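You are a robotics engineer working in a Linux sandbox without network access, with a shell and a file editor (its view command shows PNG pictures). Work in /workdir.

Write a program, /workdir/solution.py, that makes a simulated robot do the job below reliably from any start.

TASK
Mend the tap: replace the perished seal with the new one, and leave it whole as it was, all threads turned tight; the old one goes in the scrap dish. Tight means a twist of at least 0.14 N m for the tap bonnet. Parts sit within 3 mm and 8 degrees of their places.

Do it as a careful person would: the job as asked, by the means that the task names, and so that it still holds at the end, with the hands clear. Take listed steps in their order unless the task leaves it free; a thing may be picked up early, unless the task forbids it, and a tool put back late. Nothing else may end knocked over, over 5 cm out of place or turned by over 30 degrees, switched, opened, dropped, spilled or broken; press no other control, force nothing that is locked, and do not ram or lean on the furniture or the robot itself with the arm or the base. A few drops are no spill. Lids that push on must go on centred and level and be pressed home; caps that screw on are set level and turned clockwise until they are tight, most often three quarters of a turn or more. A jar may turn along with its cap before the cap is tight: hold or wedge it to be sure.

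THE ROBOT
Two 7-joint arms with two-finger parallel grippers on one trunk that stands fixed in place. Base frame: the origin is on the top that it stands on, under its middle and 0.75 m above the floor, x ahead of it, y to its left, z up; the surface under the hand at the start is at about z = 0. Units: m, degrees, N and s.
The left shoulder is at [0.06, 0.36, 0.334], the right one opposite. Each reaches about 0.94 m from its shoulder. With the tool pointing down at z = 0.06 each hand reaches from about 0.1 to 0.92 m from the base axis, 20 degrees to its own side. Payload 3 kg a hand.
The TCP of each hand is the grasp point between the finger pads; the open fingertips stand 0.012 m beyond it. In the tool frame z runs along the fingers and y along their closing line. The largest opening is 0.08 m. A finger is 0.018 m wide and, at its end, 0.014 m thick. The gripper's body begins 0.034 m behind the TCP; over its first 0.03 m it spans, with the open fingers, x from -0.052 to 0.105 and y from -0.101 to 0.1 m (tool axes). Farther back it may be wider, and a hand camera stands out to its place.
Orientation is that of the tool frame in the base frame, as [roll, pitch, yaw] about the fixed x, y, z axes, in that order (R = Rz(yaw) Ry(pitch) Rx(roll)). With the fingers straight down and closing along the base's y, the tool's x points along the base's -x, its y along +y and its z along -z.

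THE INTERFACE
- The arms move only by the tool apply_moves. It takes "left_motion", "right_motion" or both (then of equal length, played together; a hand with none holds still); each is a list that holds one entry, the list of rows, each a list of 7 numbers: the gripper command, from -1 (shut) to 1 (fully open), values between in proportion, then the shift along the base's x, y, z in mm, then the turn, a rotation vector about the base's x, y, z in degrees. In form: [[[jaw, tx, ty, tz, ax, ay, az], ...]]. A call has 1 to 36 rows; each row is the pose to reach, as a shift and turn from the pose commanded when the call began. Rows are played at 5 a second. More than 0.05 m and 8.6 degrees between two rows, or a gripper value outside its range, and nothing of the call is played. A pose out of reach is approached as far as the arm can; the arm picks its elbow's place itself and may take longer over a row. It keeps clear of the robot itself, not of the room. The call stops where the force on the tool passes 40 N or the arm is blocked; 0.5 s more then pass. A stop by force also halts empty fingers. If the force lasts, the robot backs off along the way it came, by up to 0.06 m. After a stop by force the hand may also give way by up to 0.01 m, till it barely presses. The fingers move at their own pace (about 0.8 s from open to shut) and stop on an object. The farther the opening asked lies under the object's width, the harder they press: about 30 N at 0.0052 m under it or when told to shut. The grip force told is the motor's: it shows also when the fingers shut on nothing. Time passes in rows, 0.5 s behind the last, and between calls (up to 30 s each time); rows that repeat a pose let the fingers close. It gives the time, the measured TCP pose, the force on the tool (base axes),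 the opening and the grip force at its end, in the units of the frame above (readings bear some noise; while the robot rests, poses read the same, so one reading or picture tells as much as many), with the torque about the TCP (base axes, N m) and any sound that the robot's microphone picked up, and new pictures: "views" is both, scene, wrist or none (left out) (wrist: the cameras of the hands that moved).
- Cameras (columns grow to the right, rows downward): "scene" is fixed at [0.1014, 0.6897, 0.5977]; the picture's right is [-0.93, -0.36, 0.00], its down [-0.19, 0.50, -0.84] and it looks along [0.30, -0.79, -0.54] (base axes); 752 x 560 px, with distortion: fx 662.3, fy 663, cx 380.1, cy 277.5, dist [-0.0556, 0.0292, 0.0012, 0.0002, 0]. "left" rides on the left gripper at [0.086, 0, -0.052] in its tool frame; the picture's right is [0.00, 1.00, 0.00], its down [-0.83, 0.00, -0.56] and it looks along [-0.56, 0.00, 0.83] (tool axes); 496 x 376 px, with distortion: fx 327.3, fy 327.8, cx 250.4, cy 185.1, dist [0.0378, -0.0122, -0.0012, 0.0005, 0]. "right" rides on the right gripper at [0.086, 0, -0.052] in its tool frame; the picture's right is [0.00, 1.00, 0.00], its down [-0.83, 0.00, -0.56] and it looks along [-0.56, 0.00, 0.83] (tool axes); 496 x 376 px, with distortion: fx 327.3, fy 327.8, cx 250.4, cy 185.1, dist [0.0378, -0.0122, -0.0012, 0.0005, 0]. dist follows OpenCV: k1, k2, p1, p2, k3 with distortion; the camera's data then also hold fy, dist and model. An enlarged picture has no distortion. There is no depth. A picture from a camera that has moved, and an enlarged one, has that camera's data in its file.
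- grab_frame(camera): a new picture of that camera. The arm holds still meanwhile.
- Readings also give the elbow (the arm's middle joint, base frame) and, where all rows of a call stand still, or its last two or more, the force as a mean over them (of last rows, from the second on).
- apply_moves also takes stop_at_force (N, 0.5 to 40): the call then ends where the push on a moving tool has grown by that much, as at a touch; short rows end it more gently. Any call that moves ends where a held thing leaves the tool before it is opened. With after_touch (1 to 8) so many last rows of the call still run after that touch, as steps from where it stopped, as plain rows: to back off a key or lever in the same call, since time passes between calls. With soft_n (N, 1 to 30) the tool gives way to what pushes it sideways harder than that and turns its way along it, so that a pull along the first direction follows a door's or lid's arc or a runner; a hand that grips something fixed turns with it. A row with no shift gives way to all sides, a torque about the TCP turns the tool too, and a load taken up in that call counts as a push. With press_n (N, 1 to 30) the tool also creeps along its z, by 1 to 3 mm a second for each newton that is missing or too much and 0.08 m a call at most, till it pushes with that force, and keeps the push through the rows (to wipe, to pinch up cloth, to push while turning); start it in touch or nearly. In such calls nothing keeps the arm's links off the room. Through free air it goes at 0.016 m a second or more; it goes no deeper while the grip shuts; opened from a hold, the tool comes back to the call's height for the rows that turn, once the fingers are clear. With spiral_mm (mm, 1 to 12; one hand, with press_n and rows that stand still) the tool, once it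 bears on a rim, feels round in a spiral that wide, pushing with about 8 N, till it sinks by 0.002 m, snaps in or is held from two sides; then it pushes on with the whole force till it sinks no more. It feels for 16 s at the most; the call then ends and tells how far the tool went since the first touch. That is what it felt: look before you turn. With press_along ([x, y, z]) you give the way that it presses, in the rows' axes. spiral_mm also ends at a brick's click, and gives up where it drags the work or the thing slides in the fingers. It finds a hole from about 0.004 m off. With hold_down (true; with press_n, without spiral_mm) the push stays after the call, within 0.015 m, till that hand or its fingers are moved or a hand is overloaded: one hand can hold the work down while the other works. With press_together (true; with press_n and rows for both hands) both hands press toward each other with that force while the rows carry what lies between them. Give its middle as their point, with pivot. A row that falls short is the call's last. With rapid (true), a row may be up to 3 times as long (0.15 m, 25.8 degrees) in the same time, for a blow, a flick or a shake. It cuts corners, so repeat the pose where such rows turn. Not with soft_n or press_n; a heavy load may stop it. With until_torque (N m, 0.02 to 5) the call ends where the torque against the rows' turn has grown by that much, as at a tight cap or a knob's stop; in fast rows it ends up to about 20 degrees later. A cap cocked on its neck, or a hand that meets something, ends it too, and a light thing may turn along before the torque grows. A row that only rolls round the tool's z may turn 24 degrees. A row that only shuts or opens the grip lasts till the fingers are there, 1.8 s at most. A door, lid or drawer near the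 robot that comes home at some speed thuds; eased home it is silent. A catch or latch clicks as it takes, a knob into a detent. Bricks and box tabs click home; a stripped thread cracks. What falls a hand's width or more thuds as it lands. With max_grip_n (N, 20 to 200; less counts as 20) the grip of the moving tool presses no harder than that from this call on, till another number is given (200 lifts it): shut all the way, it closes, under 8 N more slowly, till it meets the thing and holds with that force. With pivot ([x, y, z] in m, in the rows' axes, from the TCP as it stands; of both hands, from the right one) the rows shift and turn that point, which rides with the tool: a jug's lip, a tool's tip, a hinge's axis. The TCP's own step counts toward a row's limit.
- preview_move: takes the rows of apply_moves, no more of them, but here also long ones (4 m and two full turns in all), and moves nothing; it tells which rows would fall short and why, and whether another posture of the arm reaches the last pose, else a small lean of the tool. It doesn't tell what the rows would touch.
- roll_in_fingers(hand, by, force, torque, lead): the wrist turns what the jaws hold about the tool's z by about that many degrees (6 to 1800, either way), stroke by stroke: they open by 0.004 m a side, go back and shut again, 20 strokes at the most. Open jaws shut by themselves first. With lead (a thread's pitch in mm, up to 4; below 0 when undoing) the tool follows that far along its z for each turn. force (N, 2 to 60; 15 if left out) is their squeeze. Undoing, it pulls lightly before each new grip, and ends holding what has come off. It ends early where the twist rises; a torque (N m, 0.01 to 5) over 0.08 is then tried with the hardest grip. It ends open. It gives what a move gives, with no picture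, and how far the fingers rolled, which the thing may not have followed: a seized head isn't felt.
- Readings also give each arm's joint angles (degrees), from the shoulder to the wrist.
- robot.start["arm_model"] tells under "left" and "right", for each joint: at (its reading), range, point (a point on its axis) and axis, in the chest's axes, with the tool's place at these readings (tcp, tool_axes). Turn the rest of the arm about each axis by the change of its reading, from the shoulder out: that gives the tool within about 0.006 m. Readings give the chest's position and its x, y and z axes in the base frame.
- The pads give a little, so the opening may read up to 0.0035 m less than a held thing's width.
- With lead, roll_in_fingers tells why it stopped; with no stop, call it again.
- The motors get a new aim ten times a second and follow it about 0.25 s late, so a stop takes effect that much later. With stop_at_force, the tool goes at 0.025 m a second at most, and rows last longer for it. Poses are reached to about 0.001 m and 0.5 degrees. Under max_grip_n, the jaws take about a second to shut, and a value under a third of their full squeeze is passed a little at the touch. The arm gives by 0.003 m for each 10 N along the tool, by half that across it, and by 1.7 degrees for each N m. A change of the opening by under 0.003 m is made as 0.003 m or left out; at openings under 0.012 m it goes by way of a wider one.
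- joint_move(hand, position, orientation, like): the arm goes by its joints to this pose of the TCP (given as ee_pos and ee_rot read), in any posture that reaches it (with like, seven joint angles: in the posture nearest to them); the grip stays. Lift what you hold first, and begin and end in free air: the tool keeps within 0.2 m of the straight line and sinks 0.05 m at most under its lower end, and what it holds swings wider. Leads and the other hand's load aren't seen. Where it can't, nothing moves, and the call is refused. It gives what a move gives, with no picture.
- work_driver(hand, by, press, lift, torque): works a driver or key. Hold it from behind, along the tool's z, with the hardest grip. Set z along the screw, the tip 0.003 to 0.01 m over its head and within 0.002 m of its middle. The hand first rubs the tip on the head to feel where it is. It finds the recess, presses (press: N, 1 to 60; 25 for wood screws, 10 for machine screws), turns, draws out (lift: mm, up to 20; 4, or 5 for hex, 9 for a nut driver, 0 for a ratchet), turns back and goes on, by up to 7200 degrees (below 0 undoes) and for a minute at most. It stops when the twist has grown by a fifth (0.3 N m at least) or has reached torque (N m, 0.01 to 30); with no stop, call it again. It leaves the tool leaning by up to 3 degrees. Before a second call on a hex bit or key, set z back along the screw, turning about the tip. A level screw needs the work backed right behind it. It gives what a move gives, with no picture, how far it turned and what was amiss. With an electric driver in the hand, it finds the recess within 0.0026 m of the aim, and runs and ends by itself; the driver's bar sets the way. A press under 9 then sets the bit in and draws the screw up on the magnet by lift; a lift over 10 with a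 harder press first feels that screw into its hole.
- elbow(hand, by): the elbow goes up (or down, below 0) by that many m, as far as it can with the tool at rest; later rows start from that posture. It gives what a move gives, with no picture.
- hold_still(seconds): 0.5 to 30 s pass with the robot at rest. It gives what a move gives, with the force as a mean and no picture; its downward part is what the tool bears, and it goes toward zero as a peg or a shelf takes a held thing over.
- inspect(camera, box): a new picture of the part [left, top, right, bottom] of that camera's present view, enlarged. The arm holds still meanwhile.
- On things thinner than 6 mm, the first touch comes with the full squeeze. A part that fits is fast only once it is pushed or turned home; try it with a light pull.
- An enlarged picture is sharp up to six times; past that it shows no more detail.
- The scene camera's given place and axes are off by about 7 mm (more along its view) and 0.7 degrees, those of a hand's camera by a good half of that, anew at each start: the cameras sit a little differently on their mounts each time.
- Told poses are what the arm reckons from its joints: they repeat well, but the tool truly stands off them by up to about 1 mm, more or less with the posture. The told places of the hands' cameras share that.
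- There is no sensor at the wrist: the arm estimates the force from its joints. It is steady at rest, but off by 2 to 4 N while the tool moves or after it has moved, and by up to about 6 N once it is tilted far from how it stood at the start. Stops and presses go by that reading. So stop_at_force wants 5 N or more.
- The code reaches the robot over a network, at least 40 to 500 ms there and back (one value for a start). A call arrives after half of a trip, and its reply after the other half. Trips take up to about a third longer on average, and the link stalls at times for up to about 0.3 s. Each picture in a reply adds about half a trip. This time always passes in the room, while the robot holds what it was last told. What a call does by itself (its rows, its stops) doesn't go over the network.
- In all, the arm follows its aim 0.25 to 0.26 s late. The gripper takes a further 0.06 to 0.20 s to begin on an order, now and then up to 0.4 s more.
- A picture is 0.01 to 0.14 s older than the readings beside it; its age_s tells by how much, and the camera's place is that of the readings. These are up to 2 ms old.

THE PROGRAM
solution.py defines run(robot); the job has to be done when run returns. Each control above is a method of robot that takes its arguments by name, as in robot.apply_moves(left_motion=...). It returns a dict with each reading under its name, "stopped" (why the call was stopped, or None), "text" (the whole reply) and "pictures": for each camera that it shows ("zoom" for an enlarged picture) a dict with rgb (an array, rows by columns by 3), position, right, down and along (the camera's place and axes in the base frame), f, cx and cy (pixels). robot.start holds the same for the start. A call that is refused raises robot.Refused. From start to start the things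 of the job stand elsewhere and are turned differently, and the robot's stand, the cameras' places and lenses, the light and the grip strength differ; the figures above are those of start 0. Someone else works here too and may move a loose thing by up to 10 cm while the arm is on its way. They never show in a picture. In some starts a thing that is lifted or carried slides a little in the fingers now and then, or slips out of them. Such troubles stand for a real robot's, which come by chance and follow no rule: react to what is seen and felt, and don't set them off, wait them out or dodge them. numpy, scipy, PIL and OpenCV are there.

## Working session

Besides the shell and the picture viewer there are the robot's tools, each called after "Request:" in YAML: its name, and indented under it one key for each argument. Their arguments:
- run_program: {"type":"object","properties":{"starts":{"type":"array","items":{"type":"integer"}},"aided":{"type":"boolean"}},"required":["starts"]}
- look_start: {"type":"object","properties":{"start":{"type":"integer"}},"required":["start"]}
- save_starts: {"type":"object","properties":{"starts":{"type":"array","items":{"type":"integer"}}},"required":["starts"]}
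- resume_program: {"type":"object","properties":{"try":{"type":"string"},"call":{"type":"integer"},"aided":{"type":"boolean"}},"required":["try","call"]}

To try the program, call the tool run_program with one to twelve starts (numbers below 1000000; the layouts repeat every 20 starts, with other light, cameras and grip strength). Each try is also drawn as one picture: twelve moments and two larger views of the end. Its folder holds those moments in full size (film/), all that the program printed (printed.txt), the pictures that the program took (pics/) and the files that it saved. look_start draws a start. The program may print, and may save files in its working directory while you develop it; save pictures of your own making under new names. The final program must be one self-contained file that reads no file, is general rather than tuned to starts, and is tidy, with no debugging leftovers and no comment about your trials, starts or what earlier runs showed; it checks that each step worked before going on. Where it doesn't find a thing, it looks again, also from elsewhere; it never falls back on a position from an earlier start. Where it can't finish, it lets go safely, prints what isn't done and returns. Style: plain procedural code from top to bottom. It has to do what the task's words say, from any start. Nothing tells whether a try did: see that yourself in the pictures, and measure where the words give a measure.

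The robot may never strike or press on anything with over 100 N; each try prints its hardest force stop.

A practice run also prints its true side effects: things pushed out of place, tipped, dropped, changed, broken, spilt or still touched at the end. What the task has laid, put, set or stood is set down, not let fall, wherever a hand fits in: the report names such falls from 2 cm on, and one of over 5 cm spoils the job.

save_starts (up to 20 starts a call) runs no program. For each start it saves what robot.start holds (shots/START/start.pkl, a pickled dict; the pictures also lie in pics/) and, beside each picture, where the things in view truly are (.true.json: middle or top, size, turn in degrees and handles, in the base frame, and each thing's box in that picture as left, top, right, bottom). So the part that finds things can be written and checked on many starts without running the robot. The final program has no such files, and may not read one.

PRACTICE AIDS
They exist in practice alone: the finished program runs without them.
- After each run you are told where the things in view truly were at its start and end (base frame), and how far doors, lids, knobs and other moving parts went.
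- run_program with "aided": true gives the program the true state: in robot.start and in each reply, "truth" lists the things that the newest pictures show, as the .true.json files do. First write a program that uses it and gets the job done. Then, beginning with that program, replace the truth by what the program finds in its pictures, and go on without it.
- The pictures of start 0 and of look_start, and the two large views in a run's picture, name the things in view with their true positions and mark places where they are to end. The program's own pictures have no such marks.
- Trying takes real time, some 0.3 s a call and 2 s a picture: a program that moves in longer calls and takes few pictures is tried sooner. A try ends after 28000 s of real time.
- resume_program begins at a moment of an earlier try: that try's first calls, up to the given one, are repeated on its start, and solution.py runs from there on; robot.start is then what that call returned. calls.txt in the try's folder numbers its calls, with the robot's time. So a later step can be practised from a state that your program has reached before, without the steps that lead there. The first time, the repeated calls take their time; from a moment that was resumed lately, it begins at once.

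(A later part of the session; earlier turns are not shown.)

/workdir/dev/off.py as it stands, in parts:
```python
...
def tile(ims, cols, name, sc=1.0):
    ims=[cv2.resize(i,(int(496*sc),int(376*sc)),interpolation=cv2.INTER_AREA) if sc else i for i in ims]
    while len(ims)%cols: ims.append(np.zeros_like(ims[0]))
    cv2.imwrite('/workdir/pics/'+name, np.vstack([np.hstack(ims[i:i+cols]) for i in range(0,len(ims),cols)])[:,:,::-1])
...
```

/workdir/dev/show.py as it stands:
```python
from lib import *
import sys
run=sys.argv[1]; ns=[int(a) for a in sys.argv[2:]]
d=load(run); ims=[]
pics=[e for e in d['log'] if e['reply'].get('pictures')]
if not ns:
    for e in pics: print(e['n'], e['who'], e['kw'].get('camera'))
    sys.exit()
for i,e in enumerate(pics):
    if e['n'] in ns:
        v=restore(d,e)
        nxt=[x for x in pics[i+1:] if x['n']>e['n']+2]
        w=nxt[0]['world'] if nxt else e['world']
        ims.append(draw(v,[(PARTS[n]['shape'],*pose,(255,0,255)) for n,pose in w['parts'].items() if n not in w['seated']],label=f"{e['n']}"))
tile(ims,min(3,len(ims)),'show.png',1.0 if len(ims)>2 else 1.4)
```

```bash
cd /workdir && sed -n 1000,1470p solution.py
```

```text
    points, options = obstacles(name), {}
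    in_tap = on_tap(world["parts"][name])
    for grasp in grasps(name):
        for hand in [handiest(world["tap"])] if in_tap and name == "bonnet" else HANDS:
            p, frame = grasp["pose"]
            cost = grasp["cost"] + 0.6 * (hand != world["hand"]) + in_tap * balked(hand, p, frame)
            cost += abs(wrap(yaw_of(frame) - yaw_of(arms[hand]["frame"]))) / 1000
            so_far = options.get((hand, grasp["kind"]), [TOO_HARD])[0]
            cost += access(hand, points, p + 0.035 * in_tap * Z, frame, grasp["gap"], so_far - cost)
            if cost < so_far:
                options[hand, grasp["kind"]] = cost, hand, grasp
    best, lying = (2 * TOO_HARD, None, None), tilt_of(world["parts"][name][1]) >= 45
    choices = beds(name, goal, points) if options and lying else []
    for cost, hand, grasp in sorted(options.values(), key=lambda option: option[0]):
        grasp["beds"] = choices
        further, pose, _ = destination(hand, grasp, goal, points, best[0] - cost)
        if pose is not None:
            best = cost + further, hand, grasp
    return best[1:]


def plan(name, goal):
    """The hand, the grasp and the goal of the next move: of this part, or first of a loose one that is in the way."""
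    hand, grasp = easiest(name, goal)
    foot = world["parts"][name][0]
    for other in sorted(world["parts"].keys() - world["seated"] - {name, "old seal"}):
        points = skin(other, *world["parts"][other])
        room = clearances(points, *grasp["pose"], grasp["gap"]) if grasp else apart(points, foot) - 0.05
        if room.min() < 0.001:
            other_hand, other_grasp = easiest(other, "aside")
            if other_grasp:
                return other_hand, other_grasp, "aside"
    if grasp is None:
        raise RuntimeError(f"no hand fits round the {name}")
    return hand, grasp, goal


def viewpoint(hand, target, yaw):
    """A pose over a point, turned near this yaw if that is easy, from which the hand's camera has it in plain view."""
    points, best = obstacles(), (np.inf, None)
    tree = cKDTree(world["tap"] + TAP @ world["plate"][1].T)
    for rise in (0.07, 0.1, 0.13):
        for swing in range(-180, 180, 15):
            p, frame = target + rise * Z, downward(yaw + swing)
            ray = np.linspace(target, p + frame @ arms[hand]["mount"][0], 20)[3:]
            cost = 20 * rise + abs(swing) / 300 + 0.3 * pinch(tree.query(ray)[0].min() / 0.025) * (target[2] < 0.08)
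            if cost < best[0]:
                cost += strain(hand, points, p, frame, arms[hand]["gap"], 0.008) + balked(hand, p, frame)
            best = min(best, (cost, (p, frame)), key=lambda option: option[0])
    return best[1]


# ---------------------------------------------------------------- looking round

def twisted(hand):
    return (np.abs(arms[hand]["joints"][:3]) > (130, 70, 130)).any()


def park(robot, hand):
    """Take a hand aside and raise its elbow. An arm whose shoulder has turned about must be stretched out for that."""
    arm = arms[hand]
    if np.linalg.norm(arm["p"] - rest(hand)[0]) < 0.02:
        return
    play(robot, hand, route(hand, rest(hand)))
    if arm["joints"][1] > 0:
        shift(robot, hand, (0, SIDE[hand] * 0.28, -0.07), 0.04)
        for _ in range(2):
            take_in(robot.elbow(hand=hand, by=0.3))
        go(robot, hand, *rest(hand), 0.04)
    if abs(arm["joints"][2]) > 25:
        take_in(robot.elbow(hand=hand, by=0.3))


def travel(robot, hand, p, frame):
    """Get the other hand out of the way and take this one to a pose."""
    park(robot, OTHER[hand])
    if twisted(hand) and not arms[hand]["held"]:
        park(robot, hand)
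    world.update(hand=hand, trying=(hand, p, frame))
    play(robot, hand, route(hand, (p, frame)))


def survey(robot):
    """Look down on the bench with both hands, from another place each time. Returns the two views."""
    for _ in range(3):
        x, y = ((0.375, 0.17), (0.38, 0.3), (0.33, 0.22))[world["surveys"] % 3]
        world["surveys"] += 1
        for hand in sorted(HANDS, key=lambda hand: SIDE[hand] * arms[hand]["p"][1]):
            arms[hand]["gap"] = 0.08
            play(robot, hand, route(hand, (np.array([x, SIDE[hand] * y, 0.53]), downward(0, 30))))
        views = [wide(robot, hand) for hand in HANDS]
        for view in views:
            if "calibrated" not in arms[view["hand"]]:
                calibrate(view)
        if read_bench(views):
            return views
    raise RuntimeError("the tray, the tap or the dish is not to be seen")


def straighten(robot, hand):
    """Nudge a seal that may lean in the tap upright, by closing the fingers on its stem from two ways."""
    pose, arms[hand]["gap"] = arms[hand]["aim"], 0.06
    for swing in (45, -45):
        frame = downward(middle_yaw(hand, world["tap"]) + swing)
        travel(robot, hand, at_height(world["tap"], 0.155), frame)
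        if not go(robot, hand, at_height(world["tap"], 0.109), frame, 0.004, stop_at_force=8):
            jaws(robot, hand, 0, soft_n=4, max_grip_n=20)
            jaws(robot, hand, 0.06)
        go(robot, hand, at_height(world["tap"], 0.155), frame)
    travel(robot, hand, *pose)


def is_seated(robot, hand, name, fallen=False):
    """Look at the tap from close by and tell whether a part is down in its place there.
    A seal that fell in, or whose stem does not show upright, is straightened first."""
    height, steps = PARTS[name]["height"], np.linspace(-0.002, 0.002, 9)
    for least in (1 if fallen else 0.43, 0.4, 0.3):
        view = zoom(robot, hand, seat(name) + height / 2 * Z, 0.035 + height / 4)
        find_tap(view)
        if name != "bonnet" and not shows_in_tap(view, name):
            return False
        if "seal" not in name or match_edges(view, STEM, seat(name), np.eye(3), lattice(steps, steps, [0]))[0] > least:
            return True
        straighten(robot, hand)
    return False


def look_at(robot, hand, name, yaw):
    """Go over a part and see just how it stands."""
    for _ in range(3):
        centre = middle(name, world["parts"][name])
        arms[hand]["gap"] = 0.06
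        travel(robot, hand, *viewpoint(hand, centre, yaw))
        if name in world["seated"] and is_seated(robot, hand, name):
            return
        world["seated"].discard(name)
        pose = sight([zoom(robot, hand, centre, 0.035 + PARTS[name]["height"] / 4)], name, centre)[1]
        if pose is None:
            world["misses"].append((name, centre))
            raise RuntimeError(f"the {name} is not where it was")
        world["parts"][name] = pose
        if np.linalg.norm(middle(name, pose) - centre) < 0.012:
            return


def candidates(robot, views, name):
    """Places on the bench where the overhead views hint at a part, those near its last place first."""
    last = world["last"].get(name, world["tap"])
    tiles = world["tray"][0] + lattice([-0.08, 0.08], [-0.22, 0, 0.22], [0]) @ world["tray"][1].T
    tiles = [at_height(last, 0), *tiles[np.argsort(apart(tiles, last))]]
    tried = []
    for tile in [None] * (name != "spring") + tiles:
        for view in views:
            view = view if tile is None else zoom(robot, view["hand"], tile, 0.11)
            places = [on_level(view, pixel, 0.02) for pixel in marks(view, name)]
            for p in [p for p in places if inset("tray", p) > -0.16 and before_leaflet(p)][:5]:
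                if all(apart(p, q) > 0.02 for q in tried):
                    tried.append(p)
                    yield p


def seek(robot, name):
    """Find a part whose place is not known: in the tap if it was last right over that, else anywhere on the bench."""
    last = world["last"].get(name)
    if name != "bonnet" and last is not None and apart(last, world["tap"]) < 0.05:
        survey(robot)
        hand = handiest(world["tap"])
        arms[hand]["gap"] = 0.06
        travel(robot, hand, *viewpoint(hand, at_height(world["tap"], 0.098), yaw_of(arms[hand]["frame"])))
        if is_seated(robot, hand, name, fallen=True):
            world["seated"].add(name)
            set_tap(world["tap"])
            return
    best = (0, None)
    for count, p in enumerate(candidates(robot, survey(robot), name)):
        score, pose = sight([zoom(robot, hand, p, 0.06) for hand in HANDS], name, p)
        if pose is not None:
            score -= 0.08 * sum(who == name and apart(q, middle(name, pose)) < 0.02 for who, q in world["misses"])
            best = max(best, (score, pose), key=lambda found: found[0])
        if best[0] > 0.35 - 0.004 * count:
            break
    if best[1] is None:
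        raise RuntimeError(f"the {name} is not to be seen")
    world["parts"][name] = best[1]
    look_at(robot, handiest(best[1][0]), name, 0)


def get_bearings(robot):
    """Find the bench's things and the tap's handle, and true up the cameras on the bonnet."""
    for hand in HANDS:
        shift(robot, hand, max(0.33 - arms[hand]["p"][2], 0) * Z, 0.03)
    views = survey(robot)
    world["seated"] = {"bonnet", "spring", "old seal"}
    set_tap(world["tap"])
    look_at(robot, handiest(world["tap"]), "bonnet", 0)
    pose = world["parts"]["bonnet"]
    for view in views:
        true_up(view, BONNET, *pose)
    read_bench(views)
    world["parts"]["bonnet"] = pose
    world.update(handle=heading(pose[1][:, 0]), wound=THREAD)
    for p in candidates(robot, views, "new seal"):
        world["parts"]["new seal"] = at_height(p, floor_at(p)), np.eye(3)
        break


# ---------------------------------------------------------------- the bonnet's thread

# The thread's length in degrees, its lead, and a twist that is safely over the 0.14 N m asked for.
THREAD, LEAD, TIGHT = 1080, 0.002, 0.21


def wrist_angle(hand):
    return wrap(yaw_of(arms[hand]["frame"]) - middle_yaw(hand, world["tap"]))


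def handle_height():
    return PARTS["bonnet"]["seat"] + PARTS["bonnet"]["grip"] + LEAD * np.clip(THREAD - world["wound"], 0, THREAD) / 360


def roll(robot, hand, by, lead=0.0, pace=20, **options):
    p, frame = arms[hand]["aim"]
    angles = np.linspace(0, by, int(abs(by) / pace) + 2)[1:]
    play(robot, hand, [(p + lead * angle / 360 * Z, turn(Z, angle) @ frame) for angle in angles], **options)


def wind(robot, hand, by, **options):
    """Turn the gripped bonnet clockwise along its thread, and count how far it went."""
    before = wrist_angle(hand)
    roll(robot, hand, -by, LEAD, **options)
    world["wound"] += before - wrist_angle(hand)


def ungrip(robot, hand):
    """Let go of the handle. Returns the clockwise twist that the hand had on it."""
    before = arms[hand]["torque"][2]
    jaws(robot, hand, 0.036)
    return before - arms[hand]["torque"][2]


def regrip(robot, hand, by, force):
    """Turn the open hand and take the handle again."""
    arm = arms[hand]
    frame = downward(yaw_of(arm["frame"]) + by)
    roll(robot, hand, by)
    go(robot, hand, at_height(world["tap"], handle_height()), frame)
    jaws(robot, hand, 0, soft_n=4, max_grip_n=force)
    if not 0.006 < arm["opening"] < 0.012:
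        raise RuntimeError("the fingers are not on the handle")


def holds_fast(robot, hand):
    """Try the gripped bonnet with a light pull."""
    pose = arms[hand]["aim"]
    fast = shift(robot, hand, 0.005 * Z, 0.0015, stop_at_force=7)
    if fast:
        go(robot, hand, *pose)
    return fast


def unscrew(robot, hand):
    """Turn the gripped bonnet till it lifts.
    A thread that has only just caught must be turned in a little before it comes off."""
    for _ in range(16):
        if world["wound"] < -15:
            if not holds_fast(robot, hand):
                return
            wind(robot, hand, 40, until_torque=0.4)
            world["wound"] = 120
        if wrist_angle(hand) > 70:
            ungrip(robot, hand)
            regrip(robot, hand, -180, 40)
        wind(robot, hand, -min(90 - wrist_angle(hand), world["wound"] + 25), until_torque=0.45)
        if arms[hand]["opening"] > 0.012:
            break
    raise RuntimeError("the bonnet does not come off")


def screw_down(robot, hand):
    """Press the bonnet onto its thread and turn it till it is tight, with a grip so light that it cannot overdo it."""
    world["wound"] = 0
    while world["wound"] < 200:
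        wind(robot, hand, wrist_angle(hand) + 90, pace=15, press_n=6)
        ungrip(robot, hand)
        regrip(robot, hand, 180, 20)
    if not holds_fast(robot, hand):
        world["wound"] = 0
        shift(robot, hand, -0.005 * Z, 0.002)
        raise RuntimeError("the bonnet's thread did not catch")
    for _ in range(25):
        if world["wound"] < THREAD - 25:
            wind(robot, hand, min(wrist_angle(hand) + 90, THREAD - 15 - world["wound"]), until_torque=0.4)
        if world["wound"] >= THREAD - 25:
            wind(robot, hand, max(THREAD - world["wound"], 0) + 6, pace=2)
        twist = ungrip(robot, hand)
        if twist > TIGHT and world["wound"] > THREAD:
            return
        if twist > 2 * TIGHT:
            break
        regrip(robot, hand, 180 * (wrist_angle(hand) < -80), 20)
    raise RuntimeError("the bonnet did not come tight at the end of its thread")


# ---------------------------------------------------------------- moving the parts

def pick(robot, hand, grasp):
    arm, name, (p, frame) = arms[hand], grasp["name"], grasp["pose"]
    in_tap = on_tap(world["parts"][name])
    arm["gap"] = grasp["gap"]
    travel(robot, hand, p - 0.045 * frame[:, 2], frame)
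    world["trying"] = hand, p, frame
    go(robot, hand, p, frame, 0.004, stop_at_force=8)
    if np.linalg.norm(arm["p"] - p) > 0.003:
        raise RuntimeError(f"the fingers met something on their way to the {name}")
    jaws(robot, hand, 0, max_grip_n=20 if name == "old seal" else 40, **({"soft_n": 4} if in_tap else {}))
    least = 0.004 if grasp["kind"][0] == "loose" else 0.75 * grasp["width"] - 0.0015
    if not least < arm["opening"] < grasp["width"] + 0.003:
        world["misses"].append((name, p))
        raise RuntimeError(f"the fingers did not close on the {name}")
    world["seated"].discard(name)
    if in_tap and name == "bonnet":
        unscrew(robot, hand)
    del world["parts"][name]
    arm["held"] = {**grasp, "pose": (arm["p"], arm["frame"])}
    shift(robot, hand, -(0.06 + 0.02 * in_tap) * frame[:, 2])


def release(robot, hand):
    """Open the fingers and draw back."""
    arm = arms[hand]
    arm["held"] = None
    jaws(robot, hand, max(arm["gap"], arm["opening"] + 0.016 * (arm["gap"] == 0)))
    shift(robot, hand, -0.045 * arm["frame"][:, 2])


def set_down(robot, hand, p, frame):
    """Lower the held part to this tool pose, till it touches, and let go."""
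    arm, held = arms[hand], arms[hand]["held"]
    world["trying"] = hand, p, frame
    leeway = 0.012 + SLIDE * (held["kind"][0] == "slid")
    if not go(robot, hand, p + leeway * Z, frame, 0.005, stop_at_force=8):
        go(robot, hand, off_floor(p - 0.003 * Z, frame), frame, 0.0015, stop_at_force=5)
    if arm["p"][2] > p[2] + leeway:
        raise RuntimeError(f"something is in the way of the {held['name']}")
    world["parts"][held["name"]] = carried(held, p, frame)
    release(robot, hand)


def insert(robot, hand):
    """Lower the held part into the tap; where it meets a rim too early, feel for the way in or try a little to the
    side. False if it has slid in the fingers meanwhile."""
    arm, held = arms[hand], arms[hand]["held"]
    name = held["name"]
    clear, home, leeway = {"new seal": (0.101, NECK_Z, 0.005), "spring": (0.128, 0.087, 0.0045),
                           "bonnet": (0.128, 0.087, 0.0035)}[name]
    find_tap(zoom(robot, hand, at_height(world["tap"], 0.09), 0.04))
    for x, y in ((0, 0), (1.5, 0), (-1.5, 0), (0, 1.2), (0, -1.2), (3, 0), (-3, 0), (2, 1), (-2, -1), (2, -1), (-2, 1)):
        frame = turn(Z, heading(arm["aim"][1] @ held["frame"][:, 0])) @ held["frame"].T
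        p = world["tap"] + frame @ (np.array([x, y, 0]) / 1000 - held["p"])
        go(robot, hand, p + clear * Z, frame, 0.008)
        go(robot, hand, p + (home - 0.004) * Z, frame, 0.0016, stop_at_force=6)
        if name == "new seal" and arm["p"][2] - p[2] > home + leeway:
            play(robot, hand, [arm["aim"]] * 3, press_n=8, spiral_mm=4)
        if arm["p"][2] - p[2] < home + leeway:
            return True
        shift(robot, hand, (p[2] + clear + SLIDE - arm["p"][2]) * Z, 0.008)
        if has_slid(robot, hand):
            return False
    world["jammed"] = name != "new seal"
    raise RuntimeError(f"the {name} does not go into the tap")


def put(robot, hand, goal):
    """Take the held part to its goal, or to a free spot from which it can go on."""
    held = arms[hand]["held"]
    name = held["name"]
    for _ in range(5):
        _, (p, frame), place = destination(hand, held, goal, obstacles())
        if place == "tap" and name == "bonnet":
            centre = middle_yaw(hand, p) + 40
            frame = downward(centre + wrap(world["handle"] - centre, 180))
        travel(robot, hand, p + 0.045 * Z, frame)
        if has_slid(robot, hand) or (place == "tap" and not insert(robot, hand)):
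            continue
        if place == "tap":
            arms[hand]["held"], world["last"][name] = None, p
            if name == "bonnet":
                screw_down(robot, hand)
            world["seated"].add(name)
            set_tap(world["tap"])
            return release(robot, hand)
        view, before = wide(robot, hand), world["dish"]
        if place == "dish" and not find_rim([view], "dish", before[0], heading(before[1][:, 0]) + np.arange(-9, 10, 3)):
            raise RuntimeError("the dish is not where it was")
        spot = at_height(middle(name, carried(held, p, frame)), 0)
        patch = spot + np.vstack([ring(radius, TRAY_Z) for radius in (0.005, 0.012, 0.02)])
        green = coloured(sample(view, patch), "green").mean()
        if floor_at(spot) == TRAY_Z and held["kind"][0] == "straight" and green < 0.7:
            world["bumps"] = np.vstack([world["bumps"], patch + 0.04 * Z])
        elif apart(world["dish"][0], before[0]) < 0.008:
            return set_down(robot, hand, p, frame)
    raise RuntimeError(f"there is no clear place for the {name}")


def let_go(robot, hand):
    """Set down what a hand still holds and get it clear."""
    for attempt in range(4):
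        try:
            if arms[hand]["held"]:
                shift(robot, hand, 0.04 * Z)
                put(robot, hand, "aside")
            elif arms[hand]["gap"] == 0 or (arms[hand]["p"][2] < 0.16 and not attempt):
                release(robot, hand)
            return park(robot, hand)
        except (RuntimeError, robot.Refused) as trouble:
            print("Trouble:", trouble)
            world["balked"].append(world["trying"])


def forget(name):
    world["seated"].discard(name)
    if name in world["parts"]:
        world["last"][name] = middle(name, world["parts"].pop(name))


def is_at(name, goal):
    pose = world["parts"][name]
    if goal == "dish":
        return inset("dish", skin(name, *pose)).min() > 0
    return name in world["seated"] if goal == "tap" else not on_tap(pose)


def bring(robot, name, goal):
    """Bring a part aside, to the dish or to the tap, in as many moves as that takes. False if it did not get there."""
    for _ in range(12):
        grasp = {"name": name}
        try:
            if "handle" not in world:
                get_bearings(robot)
            if world.pop("jammed", False):
                straighten(robot, handiest(world["tap"]))
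            if name not in world["parts"]:
                seek(robot, name)
            if is_at(name, goal):
                return True
            hand, grasp, _ = plan(name, goal)
            look_at(robot, hand, grasp["name"], yaw_of(grasp["pose"][1]))
            hand, grasp, place = plan(name, goal)
            pick(robot, hand, grasp)
            put(robot, hand, place)
            look_at(robot, hand, grasp["name"], yaw_of(arms[hand]["frame"]))
        except (RuntimeError, robot.Refused) as trouble:
            print("Trouble:", trouble)
            world["balked"].append(world["trying"])
            let_go(robot, world["hand"])
            forget(grasp["name"])
    return False


def run(robot):
    steps = [("bonnet", "aside", "take the bonnet off"), ("spring", "aside", "take the spring out"),
             ("old seal", "dish", "put the perished seal in the scrap dish"), ("new seal", "tap", "fit the new seal"),
             ("spring", "tap", "put the spring back"), ("bonnet", "tap", "screw the bonnet on tight")]
    begin(robot)
    while steps and bring(robot, *steps[0][:2]):
        steps.pop(0)
    for hand in (world["hand"], OTHER[world["hand"]]):
        let_go(robot, hand)
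    print("Not done: " + "; ".join(step[2] for step in steps) if steps else "The tap is mended.")
```

Request:
run_program:
  starts: [32,33,34,35,36,37,38,39,40,41,42,43]

```text
start 32: the program ran to its end; ended at 357 s after 165 calls; force stops 0; side effects: none; picture: runs/040_start32/film.png
truly, at the start (base frame, m): tap stand middle [0.322, 0.09, 0.049], turned -82.0 degrees; new seal middle [0.218, 0.072, 0.028], turned -75.0 degrees; tap bonnet middle [0.314, 0.089, 0.117], turned -82.0 degrees; tap scrap top [0.234, 0.253, 0.009], turned -85.0 degrees; tap leaflet middle [0.564, 0.022, 0.133], turned -91.0 degrees; tap kit tray middle [0.295, 0.088, 0.007], turned -85.0 degrees; scrap dish middle [0.234, 0.253, 0.016], turned -85.0 degrees
truly, at the end (base frame, m): tap stand middle [0.322, 0.09, 0.049], turned -82.0 degrees; new seal middle [0.314, 0.089, 0.098], turned -75.0 degrees; tap bonnet middle [0.314, 0.089, 0.117], turned -82.0 degrees; perished seal middle [0.237, 0.232, 0.032], turned -21.0 degrees; tap scrap top [0.234, 0.253, 0.009], turned -85.0 degrees
The tap is mended.

start 33: the program ran to its end; ended at 414 s after 169 calls; force stops 0; side effects: none; picture: runs/040_start33/film.png
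truly, at the start (base frame, m): tap stand middle [0.226, 0.008, 0.049], turned -82.0 degrees; new seal middle [0.147, -0.056, 0.028], turned 56.0 degrees; tap bonnet middle [0.218, 0.007, 0.117], turned -82.0 degrees; tap scrap top [0.158, 0.184, 0.009], turned -81.0 degrees; tap leaflet middle [0.507, 0.05, 0.133], turned -88.0 degrees; tap kit tray middle [0.23, 0.023, 0.007], turned -81.0 degrees
truly, at the end (base frame, m): tap stand middle [0.225, 0.008, 0.049], turned -82.0 degrees; new seal middle [0.218, 0.006, 0.098], turned 55.0 degrees; tap bonnet middle [0.218, 0.007, 0.117], turned -81.0 degrees; perished seal middle [0.16, 0.162, 0.032], turned -23.0 degrees; tap scrap top [0.159, 0.184, 0.009], turned -81.0 degrees
The tap is mended.

start 34: the program ran to its end; ended at 390 s after 171 calls; force stops 0; side effects: none; picture: runs/040_start34/film.png
truly, at the start (base frame, m): tap stand middle [0.314, 0.023, 0.049], turned -103.0 degrees; new seal middle [0.203, 0.022, 0.023], turned -122.0 degrees; tap bonnet middle [0.306, 0.024, 0.117], turned -103.0 degrees; tap scrap top [0.293, 0.23, 0.009], turned -90.0 degrees; tap leaflet middle [0.607, 0.149, 0.133], turned -97.0 degrees; scrap dish middle [0.293, 0.23, 0.016], turned -90.0 degrees; tap kit tray middle [0.338, 0.06, 0.007], turned -90.0 degrees
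truly, at the end (base frame, m): tap stand middle [0.313, 0.022, 0.049], turned -103.0 degrees; tap spring middle [0.306, 0.024, 0.098], turned -135.0 degrees; tap bonnet middle [0.305, 0.024, 0.117], turned -104.0 degrees; perished seal middle [0.292, 0.231, 0.032], turned -120.0 degrees; tap scrap top [0.293, 0.23, 0.009], turned -90.0 degrees
The tap is mended.

start 35: the program ran to its end; ended at 441 s after 170 calls; force stops 0; side effects: none; picture: runs/040_start35/film.png
truly, at the start (base frame, m): tap stand middle [0.323, 0.045, 0.049], turned -98.0 degrees; new seal middle [0.255, -0.077, 0.028], turned 142.0 degrees; tap bonnet middle [0.316, 0.046, 0.117], turned -98.0 degrees; tap scrap top [0.238, 0.196, 0.009], turned -83.0 degrees; tap leaflet middle [0.578, 0.028, 0.133], turned -89.0 degrees; scrap dish middle [0.238, 0.196, 0.016], turned -83.0 degrees
truly, at the end (base frame, m): tap stand middle [0.323, 0.045, 0.049], turned -98.0 degrees; new seal middle [0.316, 0.046, 0.098], turned 143.0 degrees; tap spring middle [0.316, 0.046, 0.098], turned -100.0 degrees; tap bonnet middle [0.316, 0.046, 0.117], turned -100.0 degrees; perished seal middle [0.239, 0.196, 0.032], turned -115.0 degrees; tap scrap top [0.238, 0.196, 0.009], turned -83.0 degrees
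The tap is mended.

start 36: the program ran to its end; ended at 367 s after 180 calls; force stops 0; side effects: none; picture: runs/040_start36/film.png
truly, at the start (base frame, m): tap stand middle [0.343, 0.137, 0.049], turned -88.0 degrees; new seal middle [0.246, 0.22, 0.028], turned 104.0 degrees; tap bonnet middle [0.335, 0.137, 0.117], turned -88.0 degrees; tap scrap top [0.273, 0.307, 0.009], turned -84.0 degrees; tap leaflet middle [0.609, 0.098, 0.133], turned -94.0 degrees; scrap dish middle [0.273, 0.307, 0.016], turned -84.0 degrees; tap kit tray middle [0.335, 0.143, 0.007], turned -84.0 degrees
truly, at the end (base frame, m): tap stand middle [0.343, 0.137, 0.049], turned -88.0 degrees; new seal middle [0.336, 0.138, 0.098], turned 108.0 degrees; tap bonnet middle [0.336, 0.137, 0.117], turned -89.0 degrees; perished seal middle [0.271, 0.309, 0.032], turned -88.0 degrees; tap scrap top [0.273, 0.308, 0.009], turned -84.0 degrees
The tap is mended.

start 37: the program ran to its end; ended at 327 s after 165 calls; force stops 0; side effects: none; picture: runs/040_start37/film.png
truly, at the start (base frame, m): tap stand middle [0.361, 0.079, 0.049], turned -81.0 degrees; new seal middle [0.293, -0.038, 0.028], turned -28.0 degrees; tap bonnet middle [0.354, 0.077, 0.117], turned -81.0 degrees; tap leaflet middle [0.618, 0.01, 0.133], turned -86.0 degrees; tap kit tray middle [0.357, 0.059, 0.007], turned -87.0 degrees
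truly, at the end (base frame, m): tap stand middle [0.361, 0.078, 0.049], turned -81.0 degrees; new seal middle [0.354, 0.076, 0.098], turned -30.0 degrees; tap bonnet middle [0.354, 0.077, 0.117], turned -81.0 degrees; perished seal middle [0.301, 0.227, 0.032], turned -51.0 degrees; tap scrap top [0.302, 0.226, 0.009], turned -87.0 degrees
The tap is mended.

start 38: the program ran to its end; ended at 386 s after 169 calls; force stops 0; side effects: none; picture: runs/040_start38/film.png
truly, at the start (base frame, m): tap stand middle [0.291, -0.137, 0.049], turned -112.0 degrees; new seal middle [0.181, -0.093, 0.028], turned 22.0 degrees; tap bonnet middle [0.284, -0.134, 0.117], turned -112.0 degrees; tap scrap top [0.211, 0.068, 0.009], turned -87.0 degrees; tap leaflet middle [0.514, -0.065, 0.133], turned -91.0 degrees; tap kit tray middle [0.265, -0.099, 0.007], turned -87.0 degrees
truly, at the end (base frame, m): tap stand middle [0.291, -0.137, 0.049], turned -112.0 degrees; new seal middle [0.284, -0.135, 0.098], turned 22.0 degrees; tap spring middle [0.284, -0.134, 0.098], turned -128.0 degrees; tap bonnet middle [0.284, -0.135, 0.117], turned -113.0 degrees; perished seal middle [0.211, 0.048, 0.032], turned -82.0 degrees; tap scrap top [0.211, 0.068, 0.009], turned -87.0 degrees
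The tap is mended.

start 39: the program ran to its end; ended at 434 s after 184 calls; force stops 0; side effects: none; picture: runs/040_start39/film.png
truly, at the start (base frame, m): tap stand middle [0.322, -0.045, 0.049], turned -102.0 degrees; new seal middle [0.192, -0.042, 0.028], turned 139.0 degrees; tap bonnet middle [0.315, -0.043, 0.117], turned -102.0 degrees; tap scrap top [0.233, 0.155, 0.009], turned -85.0 degrees; tap leaflet middle [0.578, -0.043, 0.133], turned -89.0 degrees
truly, at the end (base frame, m): tap stand middle [0.322, -0.045, 0.049], turned -102.0 degrees; tap bonnet middle [0.315, -0.043, 0.117], turned -104.0 degrees; perished seal middle [0.231, 0.153, 0.032], turned -73.0 degrees; tap scrap top [0.233, 0.155, 0.009], turned -85.0 degrees
The tap is mended.

start 40: the program ran to its end; ended at 1417 s after 672 calls; force stops 1, the hardest at 40 N; side effects: none; picture: runs/040_start40/film.png
truly, at the start (base frame, m): tap stand middle [0.346, -0.018, 0.049], turned -97.0 degrees; new seal middle [0.262, -0.203, 0.028], turned -134.0 degrees; tap bonnet middle [0.339, -0.017, 0.117], turned -97.0 degrees; tap scrap top [0.306, 0.179, 0.009], turned -89.0 degrees; tap leaflet middle [0.598, -0.063, 0.133], turned -91.0 degrees; tap kit tray middle [0.354, 0.01, 0.007], turned -89.0 degrees
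truly, at the end (base frame, m): tap stand middle [0.348, -0.021, 0.049], turned -95.0 degrees; new seal middle [0.342, -0.013, 0.098], turned -144.0 degrees; tap spring middle [0.341, -0.014, 0.099], turned -176.0 degrees; tap bonnet middle [0.341, 0.007, 0.119], turned -139.0 degrees; perished seal middle [0.307, 0.181, 0.032], turned -96.0 degrees; tap scrap top [0.306, 0.179, 0.009], turned -89.0 degrees
Trouble: something is in the way of the bonnet
Trouble: something is in the way of the bonnet
Trouble: something is in the way of the bonnet
Trouble: the fingers are not on the handle
Trouble: the bonnet is not where it was
Trouble: the bonnet is not where it was
Trouble: the bonnet is not where it was
Trouble: the bonnet is not where it was
Trouble: the bonnet does not go into the tap
Trouble: the bonnet does not go into the tap
Trouble: the bonnet does not go into the tap
Trouble: the fingers are not on the handle
Not done: screw the bonnet on tight

start 41: the program ran to its end; ended at 396 s after 167 calls; force stops 0; side effects: none; picture: runs/040_start41/film.png
truly, at the start (base frame, m): tap stand middle [0.317, 0.051, 0.049], turned -86.0 degrees; new seal middle [0.255, -0.139, 0.028], turned 76.0 degrees; tap bonnet middle [0.309, 0.05, 0.117], turned -86.0 degrees; tap scrap top [0.261, 0.265, 0.009], turned -88.0 degrees; tap leaflet middle [0.571, 0.03, 0.133], turned -93.0 degrees; scrap dish middle [0.261, 0.265, 0.016], turned -88.0 degrees
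truly, at the end (base frame, m): tap stand middle [0.316, 0.051, 0.049], turned -86.0 degrees; new seal middle [0.309, 0.05, 0.098], turned 75.0 degrees; tap bonnet middle [0.309, 0.05, 0.117], turned -85.0 degrees; perished seal middle [0.265, 0.244, 0.032], turned -115.0 degrees; tap scrap top [0.261, 0.265, 0.009], turned -88.0 degrees
The tap is mended.

start 42: the program ran to its end; ended at 426 s after 185 calls; force stops 0; side effects: none; picture: runs/040_start42/film.png
truly, at the start (base frame, m): tap stand middle [0.251, -0.014, 0.049], turned -77.0 degrees; new seal middle [0.198, -0.262, 0.028], turned 49.0 degrees; tap bonnet middle [0.243, -0.016, 0.117], turned -77.0 degrees; tap scrap top [0.163, 0.138, 0.009], turned -81.0 degrees; tap leaflet middle [0.525, -0.028, 0.133], turned -92.0 degrees; tap kit tray middle [0.234, -0.022, 0.007], turned -81.0 degrees
truly, at the end (base frame, m): tap stand middle [0.251, -0.015, 0.049], turned -77.0 degrees; new seal middle [0.243, -0.017, 0.098], turned 125.0 degrees; tap bonnet middle [0.243, -0.016, 0.117], turned -78.0 degrees; perished seal middle [0.163, 0.137, 0.032], turned -61.0 degrees; tap scrap top [0.163, 0.138, 0.009], turned -81.0 degrees
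The tap is mended.

start 43: the program ran to its end; ended at 415 s after 167 calls; force stops 0; side effects: none; picture: runs/040_start43/film.png
truly, at the start (base frame, m): tap stand middle [0.234, 0.003, 0.049], turned -99.0 degrees; new seal middle [0.156, -0.141, 0.028], turned -98.0 degrees; tap bonnet middle [0.227, 0.004, 0.117], turned -99.0 degrees; tap scrap top [0.192, 0.2, 0.009], turned -89.0 degrees; tap leaflet middle [0.523, 0.041, 0.133], turned -89.0 degrees; tap kit tray middle [0.241, 0.031, 0.007], turned -89.0 degrees
truly, at the end (base frame, m): tap stand middle [0.234, 0.003, 0.049], turned -99.0 degrees; new seal middle [0.227, 0.004, 0.098], turned -96.0 degrees; tap bonnet middle [0.226, 0.004, 0.117], turned -100.0 degrees; perished seal middle [0.191, 0.177, 0.032], turned -70.0 degrees; tap scrap top [0.192, 0.2, 0.009], turned -89.0 degrees
The tap is mended.
```

View /workdir/runs/040_start40/film.png

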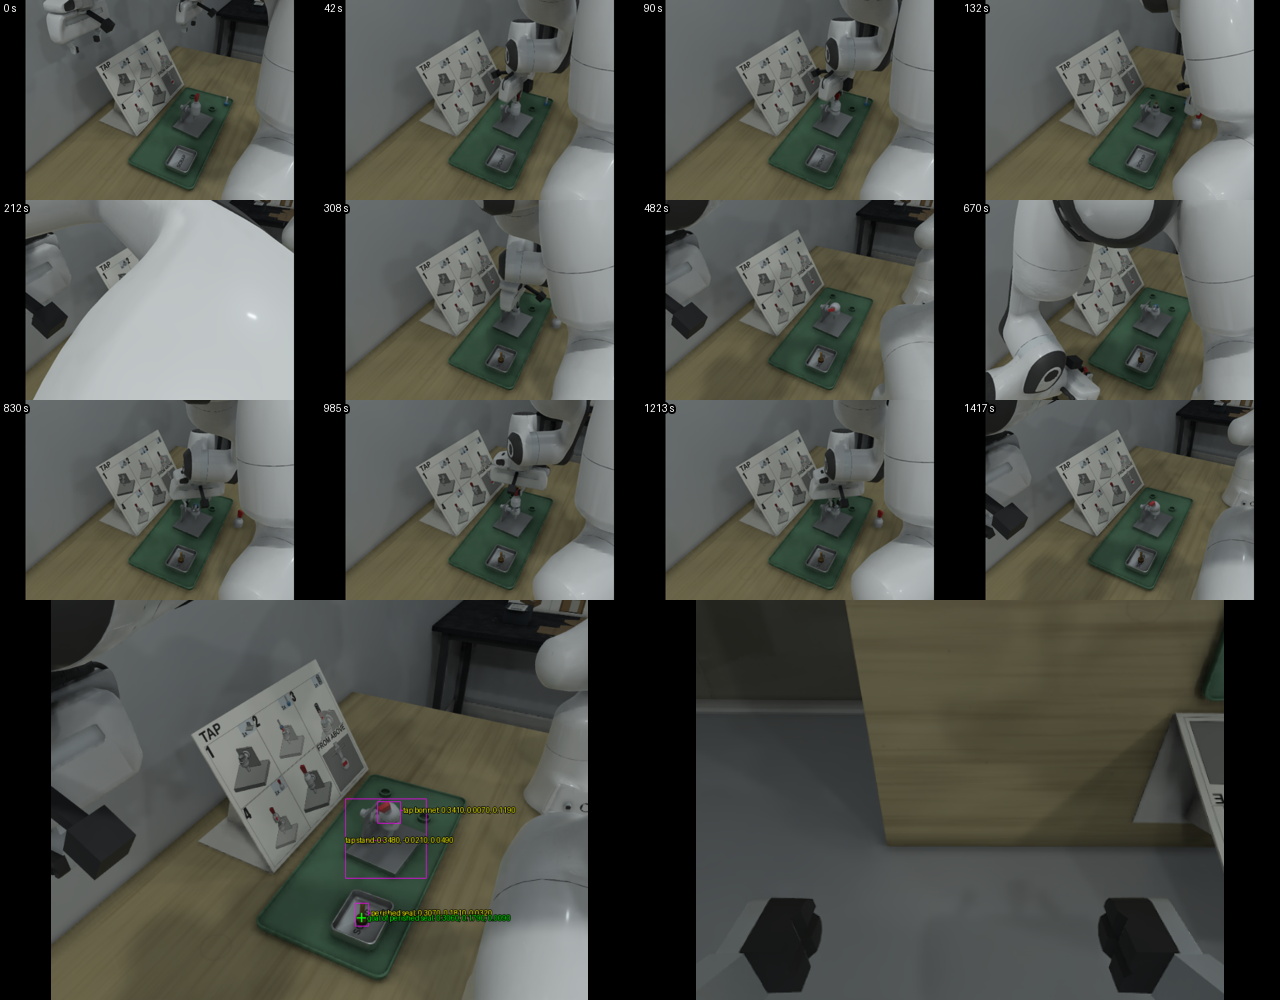

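```bash
cd /workdir; ls runs/040_start40; ls runs/040_start40/pics | wc -l; head -c 3000 runs/040_start40/calls.txt; cat show.py; cat build.sh; cat final.py
```

```text
calls.txt
film
film.png
pics
printed.txt
solution.py
470
1 0.8 s apply_moves
2 1.6 s apply_moves
3 4.7 s apply_moves
4 7.3 s apply_moves
5 7.4 s grab_frame
6 7.6 s grab_frame
7 13.6 s apply_moves
8 17.7 s apply_moves
9 17.8 s inspect
10 24.1 s apply_moves
11 24.2 s inspect
12 27.0 s apply_moves
13 30.6 s apply_moves
14 32.6 s apply_moves
15 34.7 s apply_moves
16 35.9 s apply_moves
17 38.5 s apply_moves
18 39.3 s apply_moves
19 41.5 s apply_moves
20 43.9 s apply_moves
21 46.0 s apply_moves
22 48.6 s apply_moves
23 49.4 s apply_moves
24 51.4 s apply_moves
25 54.0 s apply_moves
26 56.3 s apply_moves
27 59.0 s apply_moves
28 59.8 s apply_moves
29 61.8 s apply_moves
30 64.2 s apply_moves
31 66.5 s apply_moves
32 69.1 s apply_moves
33 69.9 s apply_moves
34 71.9 s apply_moves
35 75.8 s apply_moves
36 77.9 s apply_moves
37 80.5 s apply_moves
38 81.3 s apply_moves
39 83.3 s apply_moves
40 85.7 s apply_moves
41 87.8 s apply_moves
42 90.4 s apply_moves
43 91.2 s apply_moves
44 93.2 s apply_moves
45 95.0 s apply_moves
46 96.6 s apply_moves
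47 99.0 s apply_moves
48 103.4 s apply_moves
49 103.5 s inspect
50 103.8 s grab_frame
51 110.9 s apply_moves
52 111.0 s inspect
53 111.2 s grab_frame
54 115.5 s apply_moves
55 115.6 s inspect
56 115.8 s grab_frame
57 118.1 s apply_moves
58 119.7 s apply_moves
59 121.8 s apply_moves
60 121.9 s inspect
61 122.1 s grab_frame
62 124.3 s apply_moves
63 125.9 s apply_moves
64 129.8 s apply_moves
65 129.9 s inspect
66 130.2 s grab_frame
67 132.4 s apply_moves
68 134.0 s apply_moves
69 141.3 s apply_moves
70 141.4 s inspect
71 142.8 s apply_moves
72 142.9 s grab_frame
73 144.2 s apply_moves
74 147.8 s apply_moves
75 149.0 s apply_moves
76 150.6 s apply_moves
77 157.2 s apply_moves
78 158.6 s elbow
79 162.2 s apply_moves
80 165.2 s apply_moves
81 165.3 s grab_frame
82 165.5 s grab_frame
83 166.5 s inspect
84 166.7 s inspect
85 171.9 s apply_moves
86 177.4 s apply_moves
87 177.5 s inspect
88 180.1 s apply_moves
89 180.2 s inspect
90 182.1 s apply_moves
91 185.7 s apply_moves
92 187.7 s apply_moves
93 190.1 s apply_moves
94 194.7 s apply_moves
95 194.8 s grab_frame
96 197.3 s apply_moves
97 200.7 s apply_moves
98 202.3 s apply_moves
99 203.9 s apply_moves
100 211.7 s apply_moves
101 214.3 s apply_moves
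102 216.9 s elbow
103 217.8 s elbow
104 220.4 s apply_moves
105 222.2 s elbow
106 230.2 s apply_moves
107 230.3 s inspect
108 238.6 s apply_moves
109 244.2 s apply_moves
110 244.3 s inspect
111 246.2 s apply_moves
112 249.8 s apply_moves
113 252.0 s apply_moves
114 254.4 s apply_moves
115 257.9 s apply_moves
116 258.0 s inspect
117 258.2 s grab_frame
118 260.7 s apply_moves
119 263.6 s apply_moves
120 265.1 s apply_moves
121 266.7 s apply_moves
122 268.3 s apply_moves
123 268.4 s inspect
124 275.8 s apply_moves
125 282.9 s apply_moves
126 283.0 s inspect
127 285.1 s apply_moves
128 288.7 s apply_moves
129 290.8 s apply_moves
130 292.8 s apply_moves
131 296.2 s apply_moves
132 296.4 s inspect
133 296.5 s inspect
134 299.1 s apply_moves
135 302.9 s apply_moves
136 308.4 s apply_moves
137 309.6cd /workdir && cat dev/p[1-6]_*.py dev/dbg.py $1 > solution.py && python -m py_compile solution.py
"""Join the parts into solution.py without the development notes."""
import glob, re, ast, builtins
s = ''.join(open(f).read() for f in sorted(glob.glob('/workdir/dev/p[1-6]_*.py')))
s = ''.join(l for l in s.splitlines(True) if not re.match(r'\s*(note\(|chosen = )', l))
open('/workdir/solution.py', 'w').write(s)
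tree = ast.parse(s)
loads = {n.id for n in ast.walk(tree) if isinstance(n, ast.Name) and isinstance(n.ctx, ast.Load)}
stores = {n.id for n in ast.walk(tree) if isinstance(n, ast.Name) and isinstance(n.ctx, ast.Store)} | {n.name for n in ast.walk(tree) if isinstance(n, (ast.FunctionDef, ast.ExceptHandler))} | {n.arg for n in ast.walk(tree) if isinstance(n, ast.arg)} | {(n.asname or n.name) for n in ast.walk(tree) if isinstance(n, ast.alias)}
print('unused', stores - loads - {'run', '_', None}, 'undefined', loads - stores - set(dir(builtins)), 'lines', s.count('\n'), 'longest', max(map(len, s.splitlines())))
for f in tree.body:
    if isinstance(f, ast.FunctionDef):
        L = {n.id for n in ast.walk(f) if isinstance(n, ast.Name) and isinstance(n.ctx, ast.Load)}
        S = {n.id for n in ast.walk(f) if isinstance(n, ast.Name) and isinstance(n.ctx, ast.Store)} | {n.arg for n in ast.walk(f) if isinstance(n, ast.arg)}
        if S - L - {'_'}: print(f.name, 'unused', S - L - {'_'})cat: show.py: No such file or directory
```

```bash
cd /workdir && cat dev/show.py; cat dev/dbg.py; cat dev/sum.sh; cat dev/tr.py; ls runs/040_start40/pics | grep png | tr '\n' ' '; cat runs/040_start40/pics/$(ls runs/040_start40/pics | grep json | sed -n 12p)
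```

```text
from lib import *
import sys
run=sys.argv[1]; ns=[int(a) for a in sys.argv[2:]]
d=load(run); ims=[]
pics=[e for e in d['log'] if e['reply'].get('pictures')]
if not ns:
    for e in pics: print(e['n'], e['who'], e['kw'].get('camera'))
    sys.exit()
for i,e in enumerate(pics):
    if e['n'] in ns:
        v=restore(d,e)
        nxt=[x for x in pics[i+1:] if x['n']>e['n']+2]
        w=nxt[0]['world'] if nxt else e['world']
        ims.append(draw(v,[(PARTS[n]['shape'],*pose,(255,0,255)) for n,pose in w['parts'].items() if n not in w['seated']],label=f"{e['n']}"))
tile(ims,min(3,len(ims)),'show.png',1.0 if len(ims)>2 else 1.4)

# ======== development only
import pickle as _pk, time as _tm, copy as _cp
class Spy:
    def __init__(s, robot):
        s.r = robot; s.start = robot.start; s.Refused = robot.Refused; s.log = []; s.n = 0; s.t0=_tm.time()
    def __getattr__(s, name):
        f = getattr(s.r, name)
        def call(**kw):
            import inspect as _in
            r = f(**kw); s.n += 1
            who = '/'.join(fr.function for fr in _in.stack(0)[1:9][::-1] if fr.function not in ('_run_module_as_main','_run_code','job','run','main','<module>','play','_run','<dictcomp>','<listcomp>'))
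            s.log.append(dict(n=s.n, name=name, who=who, kw=kw, reply={k:({c:dict(p) for c,p in v.items()} if k=='pictures' else v) for k,v in r.items()}, arms=_cp.deepcopy({h:{k:v for k,v in a.items() if k not in('model','views')} for h,a in arms.items()}), world=_cp.deepcopy(world) if r.get('pictures') else None))
            if r.get('truth'): TRUE.update({t['name']: t for t in r['truth']})
            hs = [h for h in HANDS if h+'_motion' in kw or kw.get('hand')==h]
            if 'time' in r and hs:
                for h in hs:
                    print(f"#{s.n} {r['time']:.0f}s {who} {h[0]}", r[h+'_ee_pos'], r[h+'_ee_rot'], 'F', r[h+'_ft_force'], 'Tz', r[h+'_wrist_torque'][2], 'o', r[h+'_opening'], r[h+'_grasp_force'], 'j', [round(a) for a in r[h+'_joint angles']], 'STOP' if r['stopped'] else '')
                extra = [l[:300] for l in r['text'].split('\n') if not l.startswith(('left_','right_','chest','time','truth','head pan','stops so far')) and 'joints allow' not in l and 'changed by as much' not in l]
                if extra: print('   !', extra)
            elif r.get('pictures'): print(f'#{s.n} {who} {name}', kw.get('camera'))
            elif name=='preview_move': print(f"#{s.n} preview", r['text'][:300].replace('\n',' | '))
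            return r
        return call
    def save(s):
        for e in s.log:
            for p in e['reply'].get('pictures', {}).values():
                p['png'] = cv2.imencode('.png', p.pop('rgb'))[1]
        _pk.dump(dict(start=s.start, log=s.log), open('log.pkl','wb'))
        print('real s', round(_tm.time()-s.t0), 'cpu', round(_tm.process_time()))
TRUE = {}
def note(*a):
    print('   n', *[np.round(x, 4 if np.abs(x).max() < 0.05 else 2) if isinstance(x, (float, np.floating, np.ndarray)) else x for x in a])
_run = run
def run(robot):
    s = Spy(robot)
    TRUE.update({t['name']: t for t in robot.start.get('truth', [])})
    import io, sys, contextlib
    buf = io.StringIO()
    try:
        with contextlib.redirect_stdout(buf):
            _run(s)
    finally:
        open('trace.txt','w').write(buf.getvalue())
        print('\n'.join([l for l in buf.getvalue().split('\n') if l and not l.startswith(('#','   '))][-3:])[-260:])
        s.save()
for r in "$@"; do echo "== $r"; grep -E "^(   n|Trouble|Not|The|FAULT|   !)" $r/trace.txt | grep -vE "n (plate|dish|spot|wound [0-9]{3}\.|tap 0.[4-9][0-9]* \[ ?-?0\.[0-9]* +-?0\.)|n (spring|bonnet|... seal) 0.24$|thud|n plan|left the tool|can: row 1..$" | sed -E "s/^   n //; s/ +/ /g; s/'//g" | uniq | cut -c1-110 | tr '\n' '|' | cut -c1-${W:-2600}; echo; done
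from lib import *
import sys
d=load(sys.argv[1]); last={}
for e in d['log']:
    for k,t in e['true'].items():
        if k in NM.values() or k in ('scrap dish','tap stand'):
            c=np.array(t['centre'])
            if (k not in last or np.linalg.norm(c-last[k])>0.002) and (len(sys.argv)<3 or sys.argv[2] in k): print(e['n'],e['who'],k,t['centre'],t.get('size'),t.get('yaw'))
            last[k]=c
000_left.png 000_right.png 000_scene.png 006_left.png 007_right.png 011_zoom.png 014_zoom.png 065_zoom.png 066_left.png 069_zoom.png 070_left.png 072_zoom.png 073_left.png 078_zoom.png 079_left.png 084_zoom.png 085_left.png 091_zoom.png 093_left.png 104_left.png 105_right.png 107_zoom.png 108_zoom.png 112_zoom.png 114_zoom.png 121_left.png 136_zoom.png 140_zoom.png 147_zoom.png 148_right.png 154_zoom.png 158_zoom.png 165_zoom.png 166_zoom.png 174_zoom.png 176_zoom.png 183_zoom.png 190_zoom.png 192_zoom.png 199_zoom.png 200_zoom.png 214_left.png 215_right.png 216_zoom.png 217_zoom.png 218_zoom.png 219_zoom.png 220_zoom.png 222_zoom.png 223_zoom.png 224_zoom.png 225_zoom.png 226_zoom.png 227_zoom.png 228_zoom.png 229_zoom.png 230_zoom.png 231_zoom.png 232_zoom.png 233_zoom.png 234_zoom.png 237_zoom.png 245_left.png 246_right.png 247_zoom.png 248_zoom.png 249_zoom.png 250_zoom.png 251_zoom.png 252_zoom.png 253_zoom.png 254_zoom.png 255_zoom.png 256_zoom.png 257_zoom.png 258_zoom.png 259_zoom.png 260_zoom.png 261_zoom.png 262_zoom.png 263_zoom.png 264_zoom.png 267_zoom.png 272_left.png 273_right.png 274_zoom.png 275_zoom.png 276_zoom.png 277_zoom.png 278_zoom.png 279_zoom.png 280_zoom.png 281_zoom.png 282_zoom.png 283_zoom.png 284_zoom.png 285_zoom.png 286_zoom.png 287_zoom.png 288_zoom.png 289_zoom.png 290_zoom.png 291_zoom.png 294_zoom.png 299_left.png 300_right.png 301_zoom.png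 302_zoom.png 303_zoom.png 304_zoom.png 305_zoom.png 306_zoom.png 307_zoom.png 308_zoom.png 309_zoom.png 310_zoom.png 311_zoom.png 312_zoom.png 313_zoom.png 314_zoom.png 315_zoom.png 316_zoom.png 317_zoom.png 318_zoom.png 321_zoom.png 328_left.png 329_right.png 330_zoom.png 331_zoom.png 332_zoom.png 333_zoom.png 334_zoom.png 335_zoom.png 336_zoom.png 337_zoom.png 338_zoom.png 339_zoom.png 340_zoom.png 341_zoom.png 342_zoom.png 343_zoom.png 344_zoom.png 345_zoom.png 346_zoom.png 347_zoom.png 351_zoom.png 353_zoom.png 362_zoom.png 364_zoom.png 371_right.png 378_zoom.png 382_zoom.png 389_left.png 396_zoom.png 398_zoom.png 404_zoom.png 405_zoom.png 410_zoom.png 414_zoom.png 418_zoom.png 422_zoom.png 426_zoom.png 431_zoom.png 435_zoom.png 439_zoom.png 443_zoom.png 448_zoom.png 452_zoom.png 455_zoom.png 456_left.png 477_left.png 478_right.png 479_zoom.png 480_zoom.png 484_zoom.png 486_zoom.png 492_zoom.png 493_zoom.png 497_zoom.png 501_zoom.png 505_zoom.png 510_zoom.png 514_zoom.png 518_zoom.png 522_zoom.png 526_zoom.png 530_zoom.png 535_zoom.png 539_zoom.png 542_zoom.png 543_left.png 562_left.png 563_right.png 564_zoom.png 565_zoom.png 568_zoom.png 570_zoom.png 576_zoom.png 577_zoom.png 582_zoom.png 586_zoom.png 590_zoom.png 594_zoom.png 598_zoom.png 602_zoom.png 606_zoom.png 611_zoom.png 615_zoom.png 619_zoom.png 623_zoom.png 626_zoom.png 627_left.png 648_left.png 649_right.png 650_zoom.png 651_zoom.png 654_zoom.png 656_zoom.png 662_zoom.png 663_zoom.png 668_zoom.png 672_zoom.png 676_zoom.png 680_zoom.png 684_zoom.png 688_zoom.png 692_zoom.png 696_zoom.png 701_zoom.png 705_zoom.png 707_left.png 713_zoom.png 715_zoom.png 721_zoom.png 722_zoom.png {"position": [0.1663, -0.009, 0.155], "right": [0.9655, 0.2606, 0.0004], "down": [0.2149, -0.7968, 0.5648], "along": [0.1474, -0.5451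, -0.8253], "f": 577.5, "cx": 276.5, "cy": 105.5, "age_s": 0.049}
```

```bash
cd /workdir && cp solution.py dev/clean_040.py && cat > dev/tile.py <<'E'
import sys, cv2, numpy as np, glob
run=sys.argv[1]; ims=[]
for n in sys.argv[2:]:
    f=glob.glob(f'/workdir/runs/{run}/pics/{int(n):03d}_*.png')[0]
    im=cv2.imread(f); im=cv2.resize(im,(400,303),interpolation=cv2.INTER_AREA)
    im=np.clip(im*1.4,0,255).astype(np.uint8)
    cv2.putText(im,f.split('/')[-1][:-4],(4,16),0,0.55,(0,255,255),1); ims.append(im)
c=min(4,len(ims))
while len(ims)%c: ims.append(ims[0]*0)
cv2.imwrite('/workdir/pics/tile.png',np.vstack([np.hstack(ims[i:i+c]) for i in range(0,len(ims),c)]))
E
python dev/tile.py 040_start40 6 7 65 66 69 70 72 73 78 79 84 85 91 93 104 105; sh build.sh
```

```text
(no output)
```

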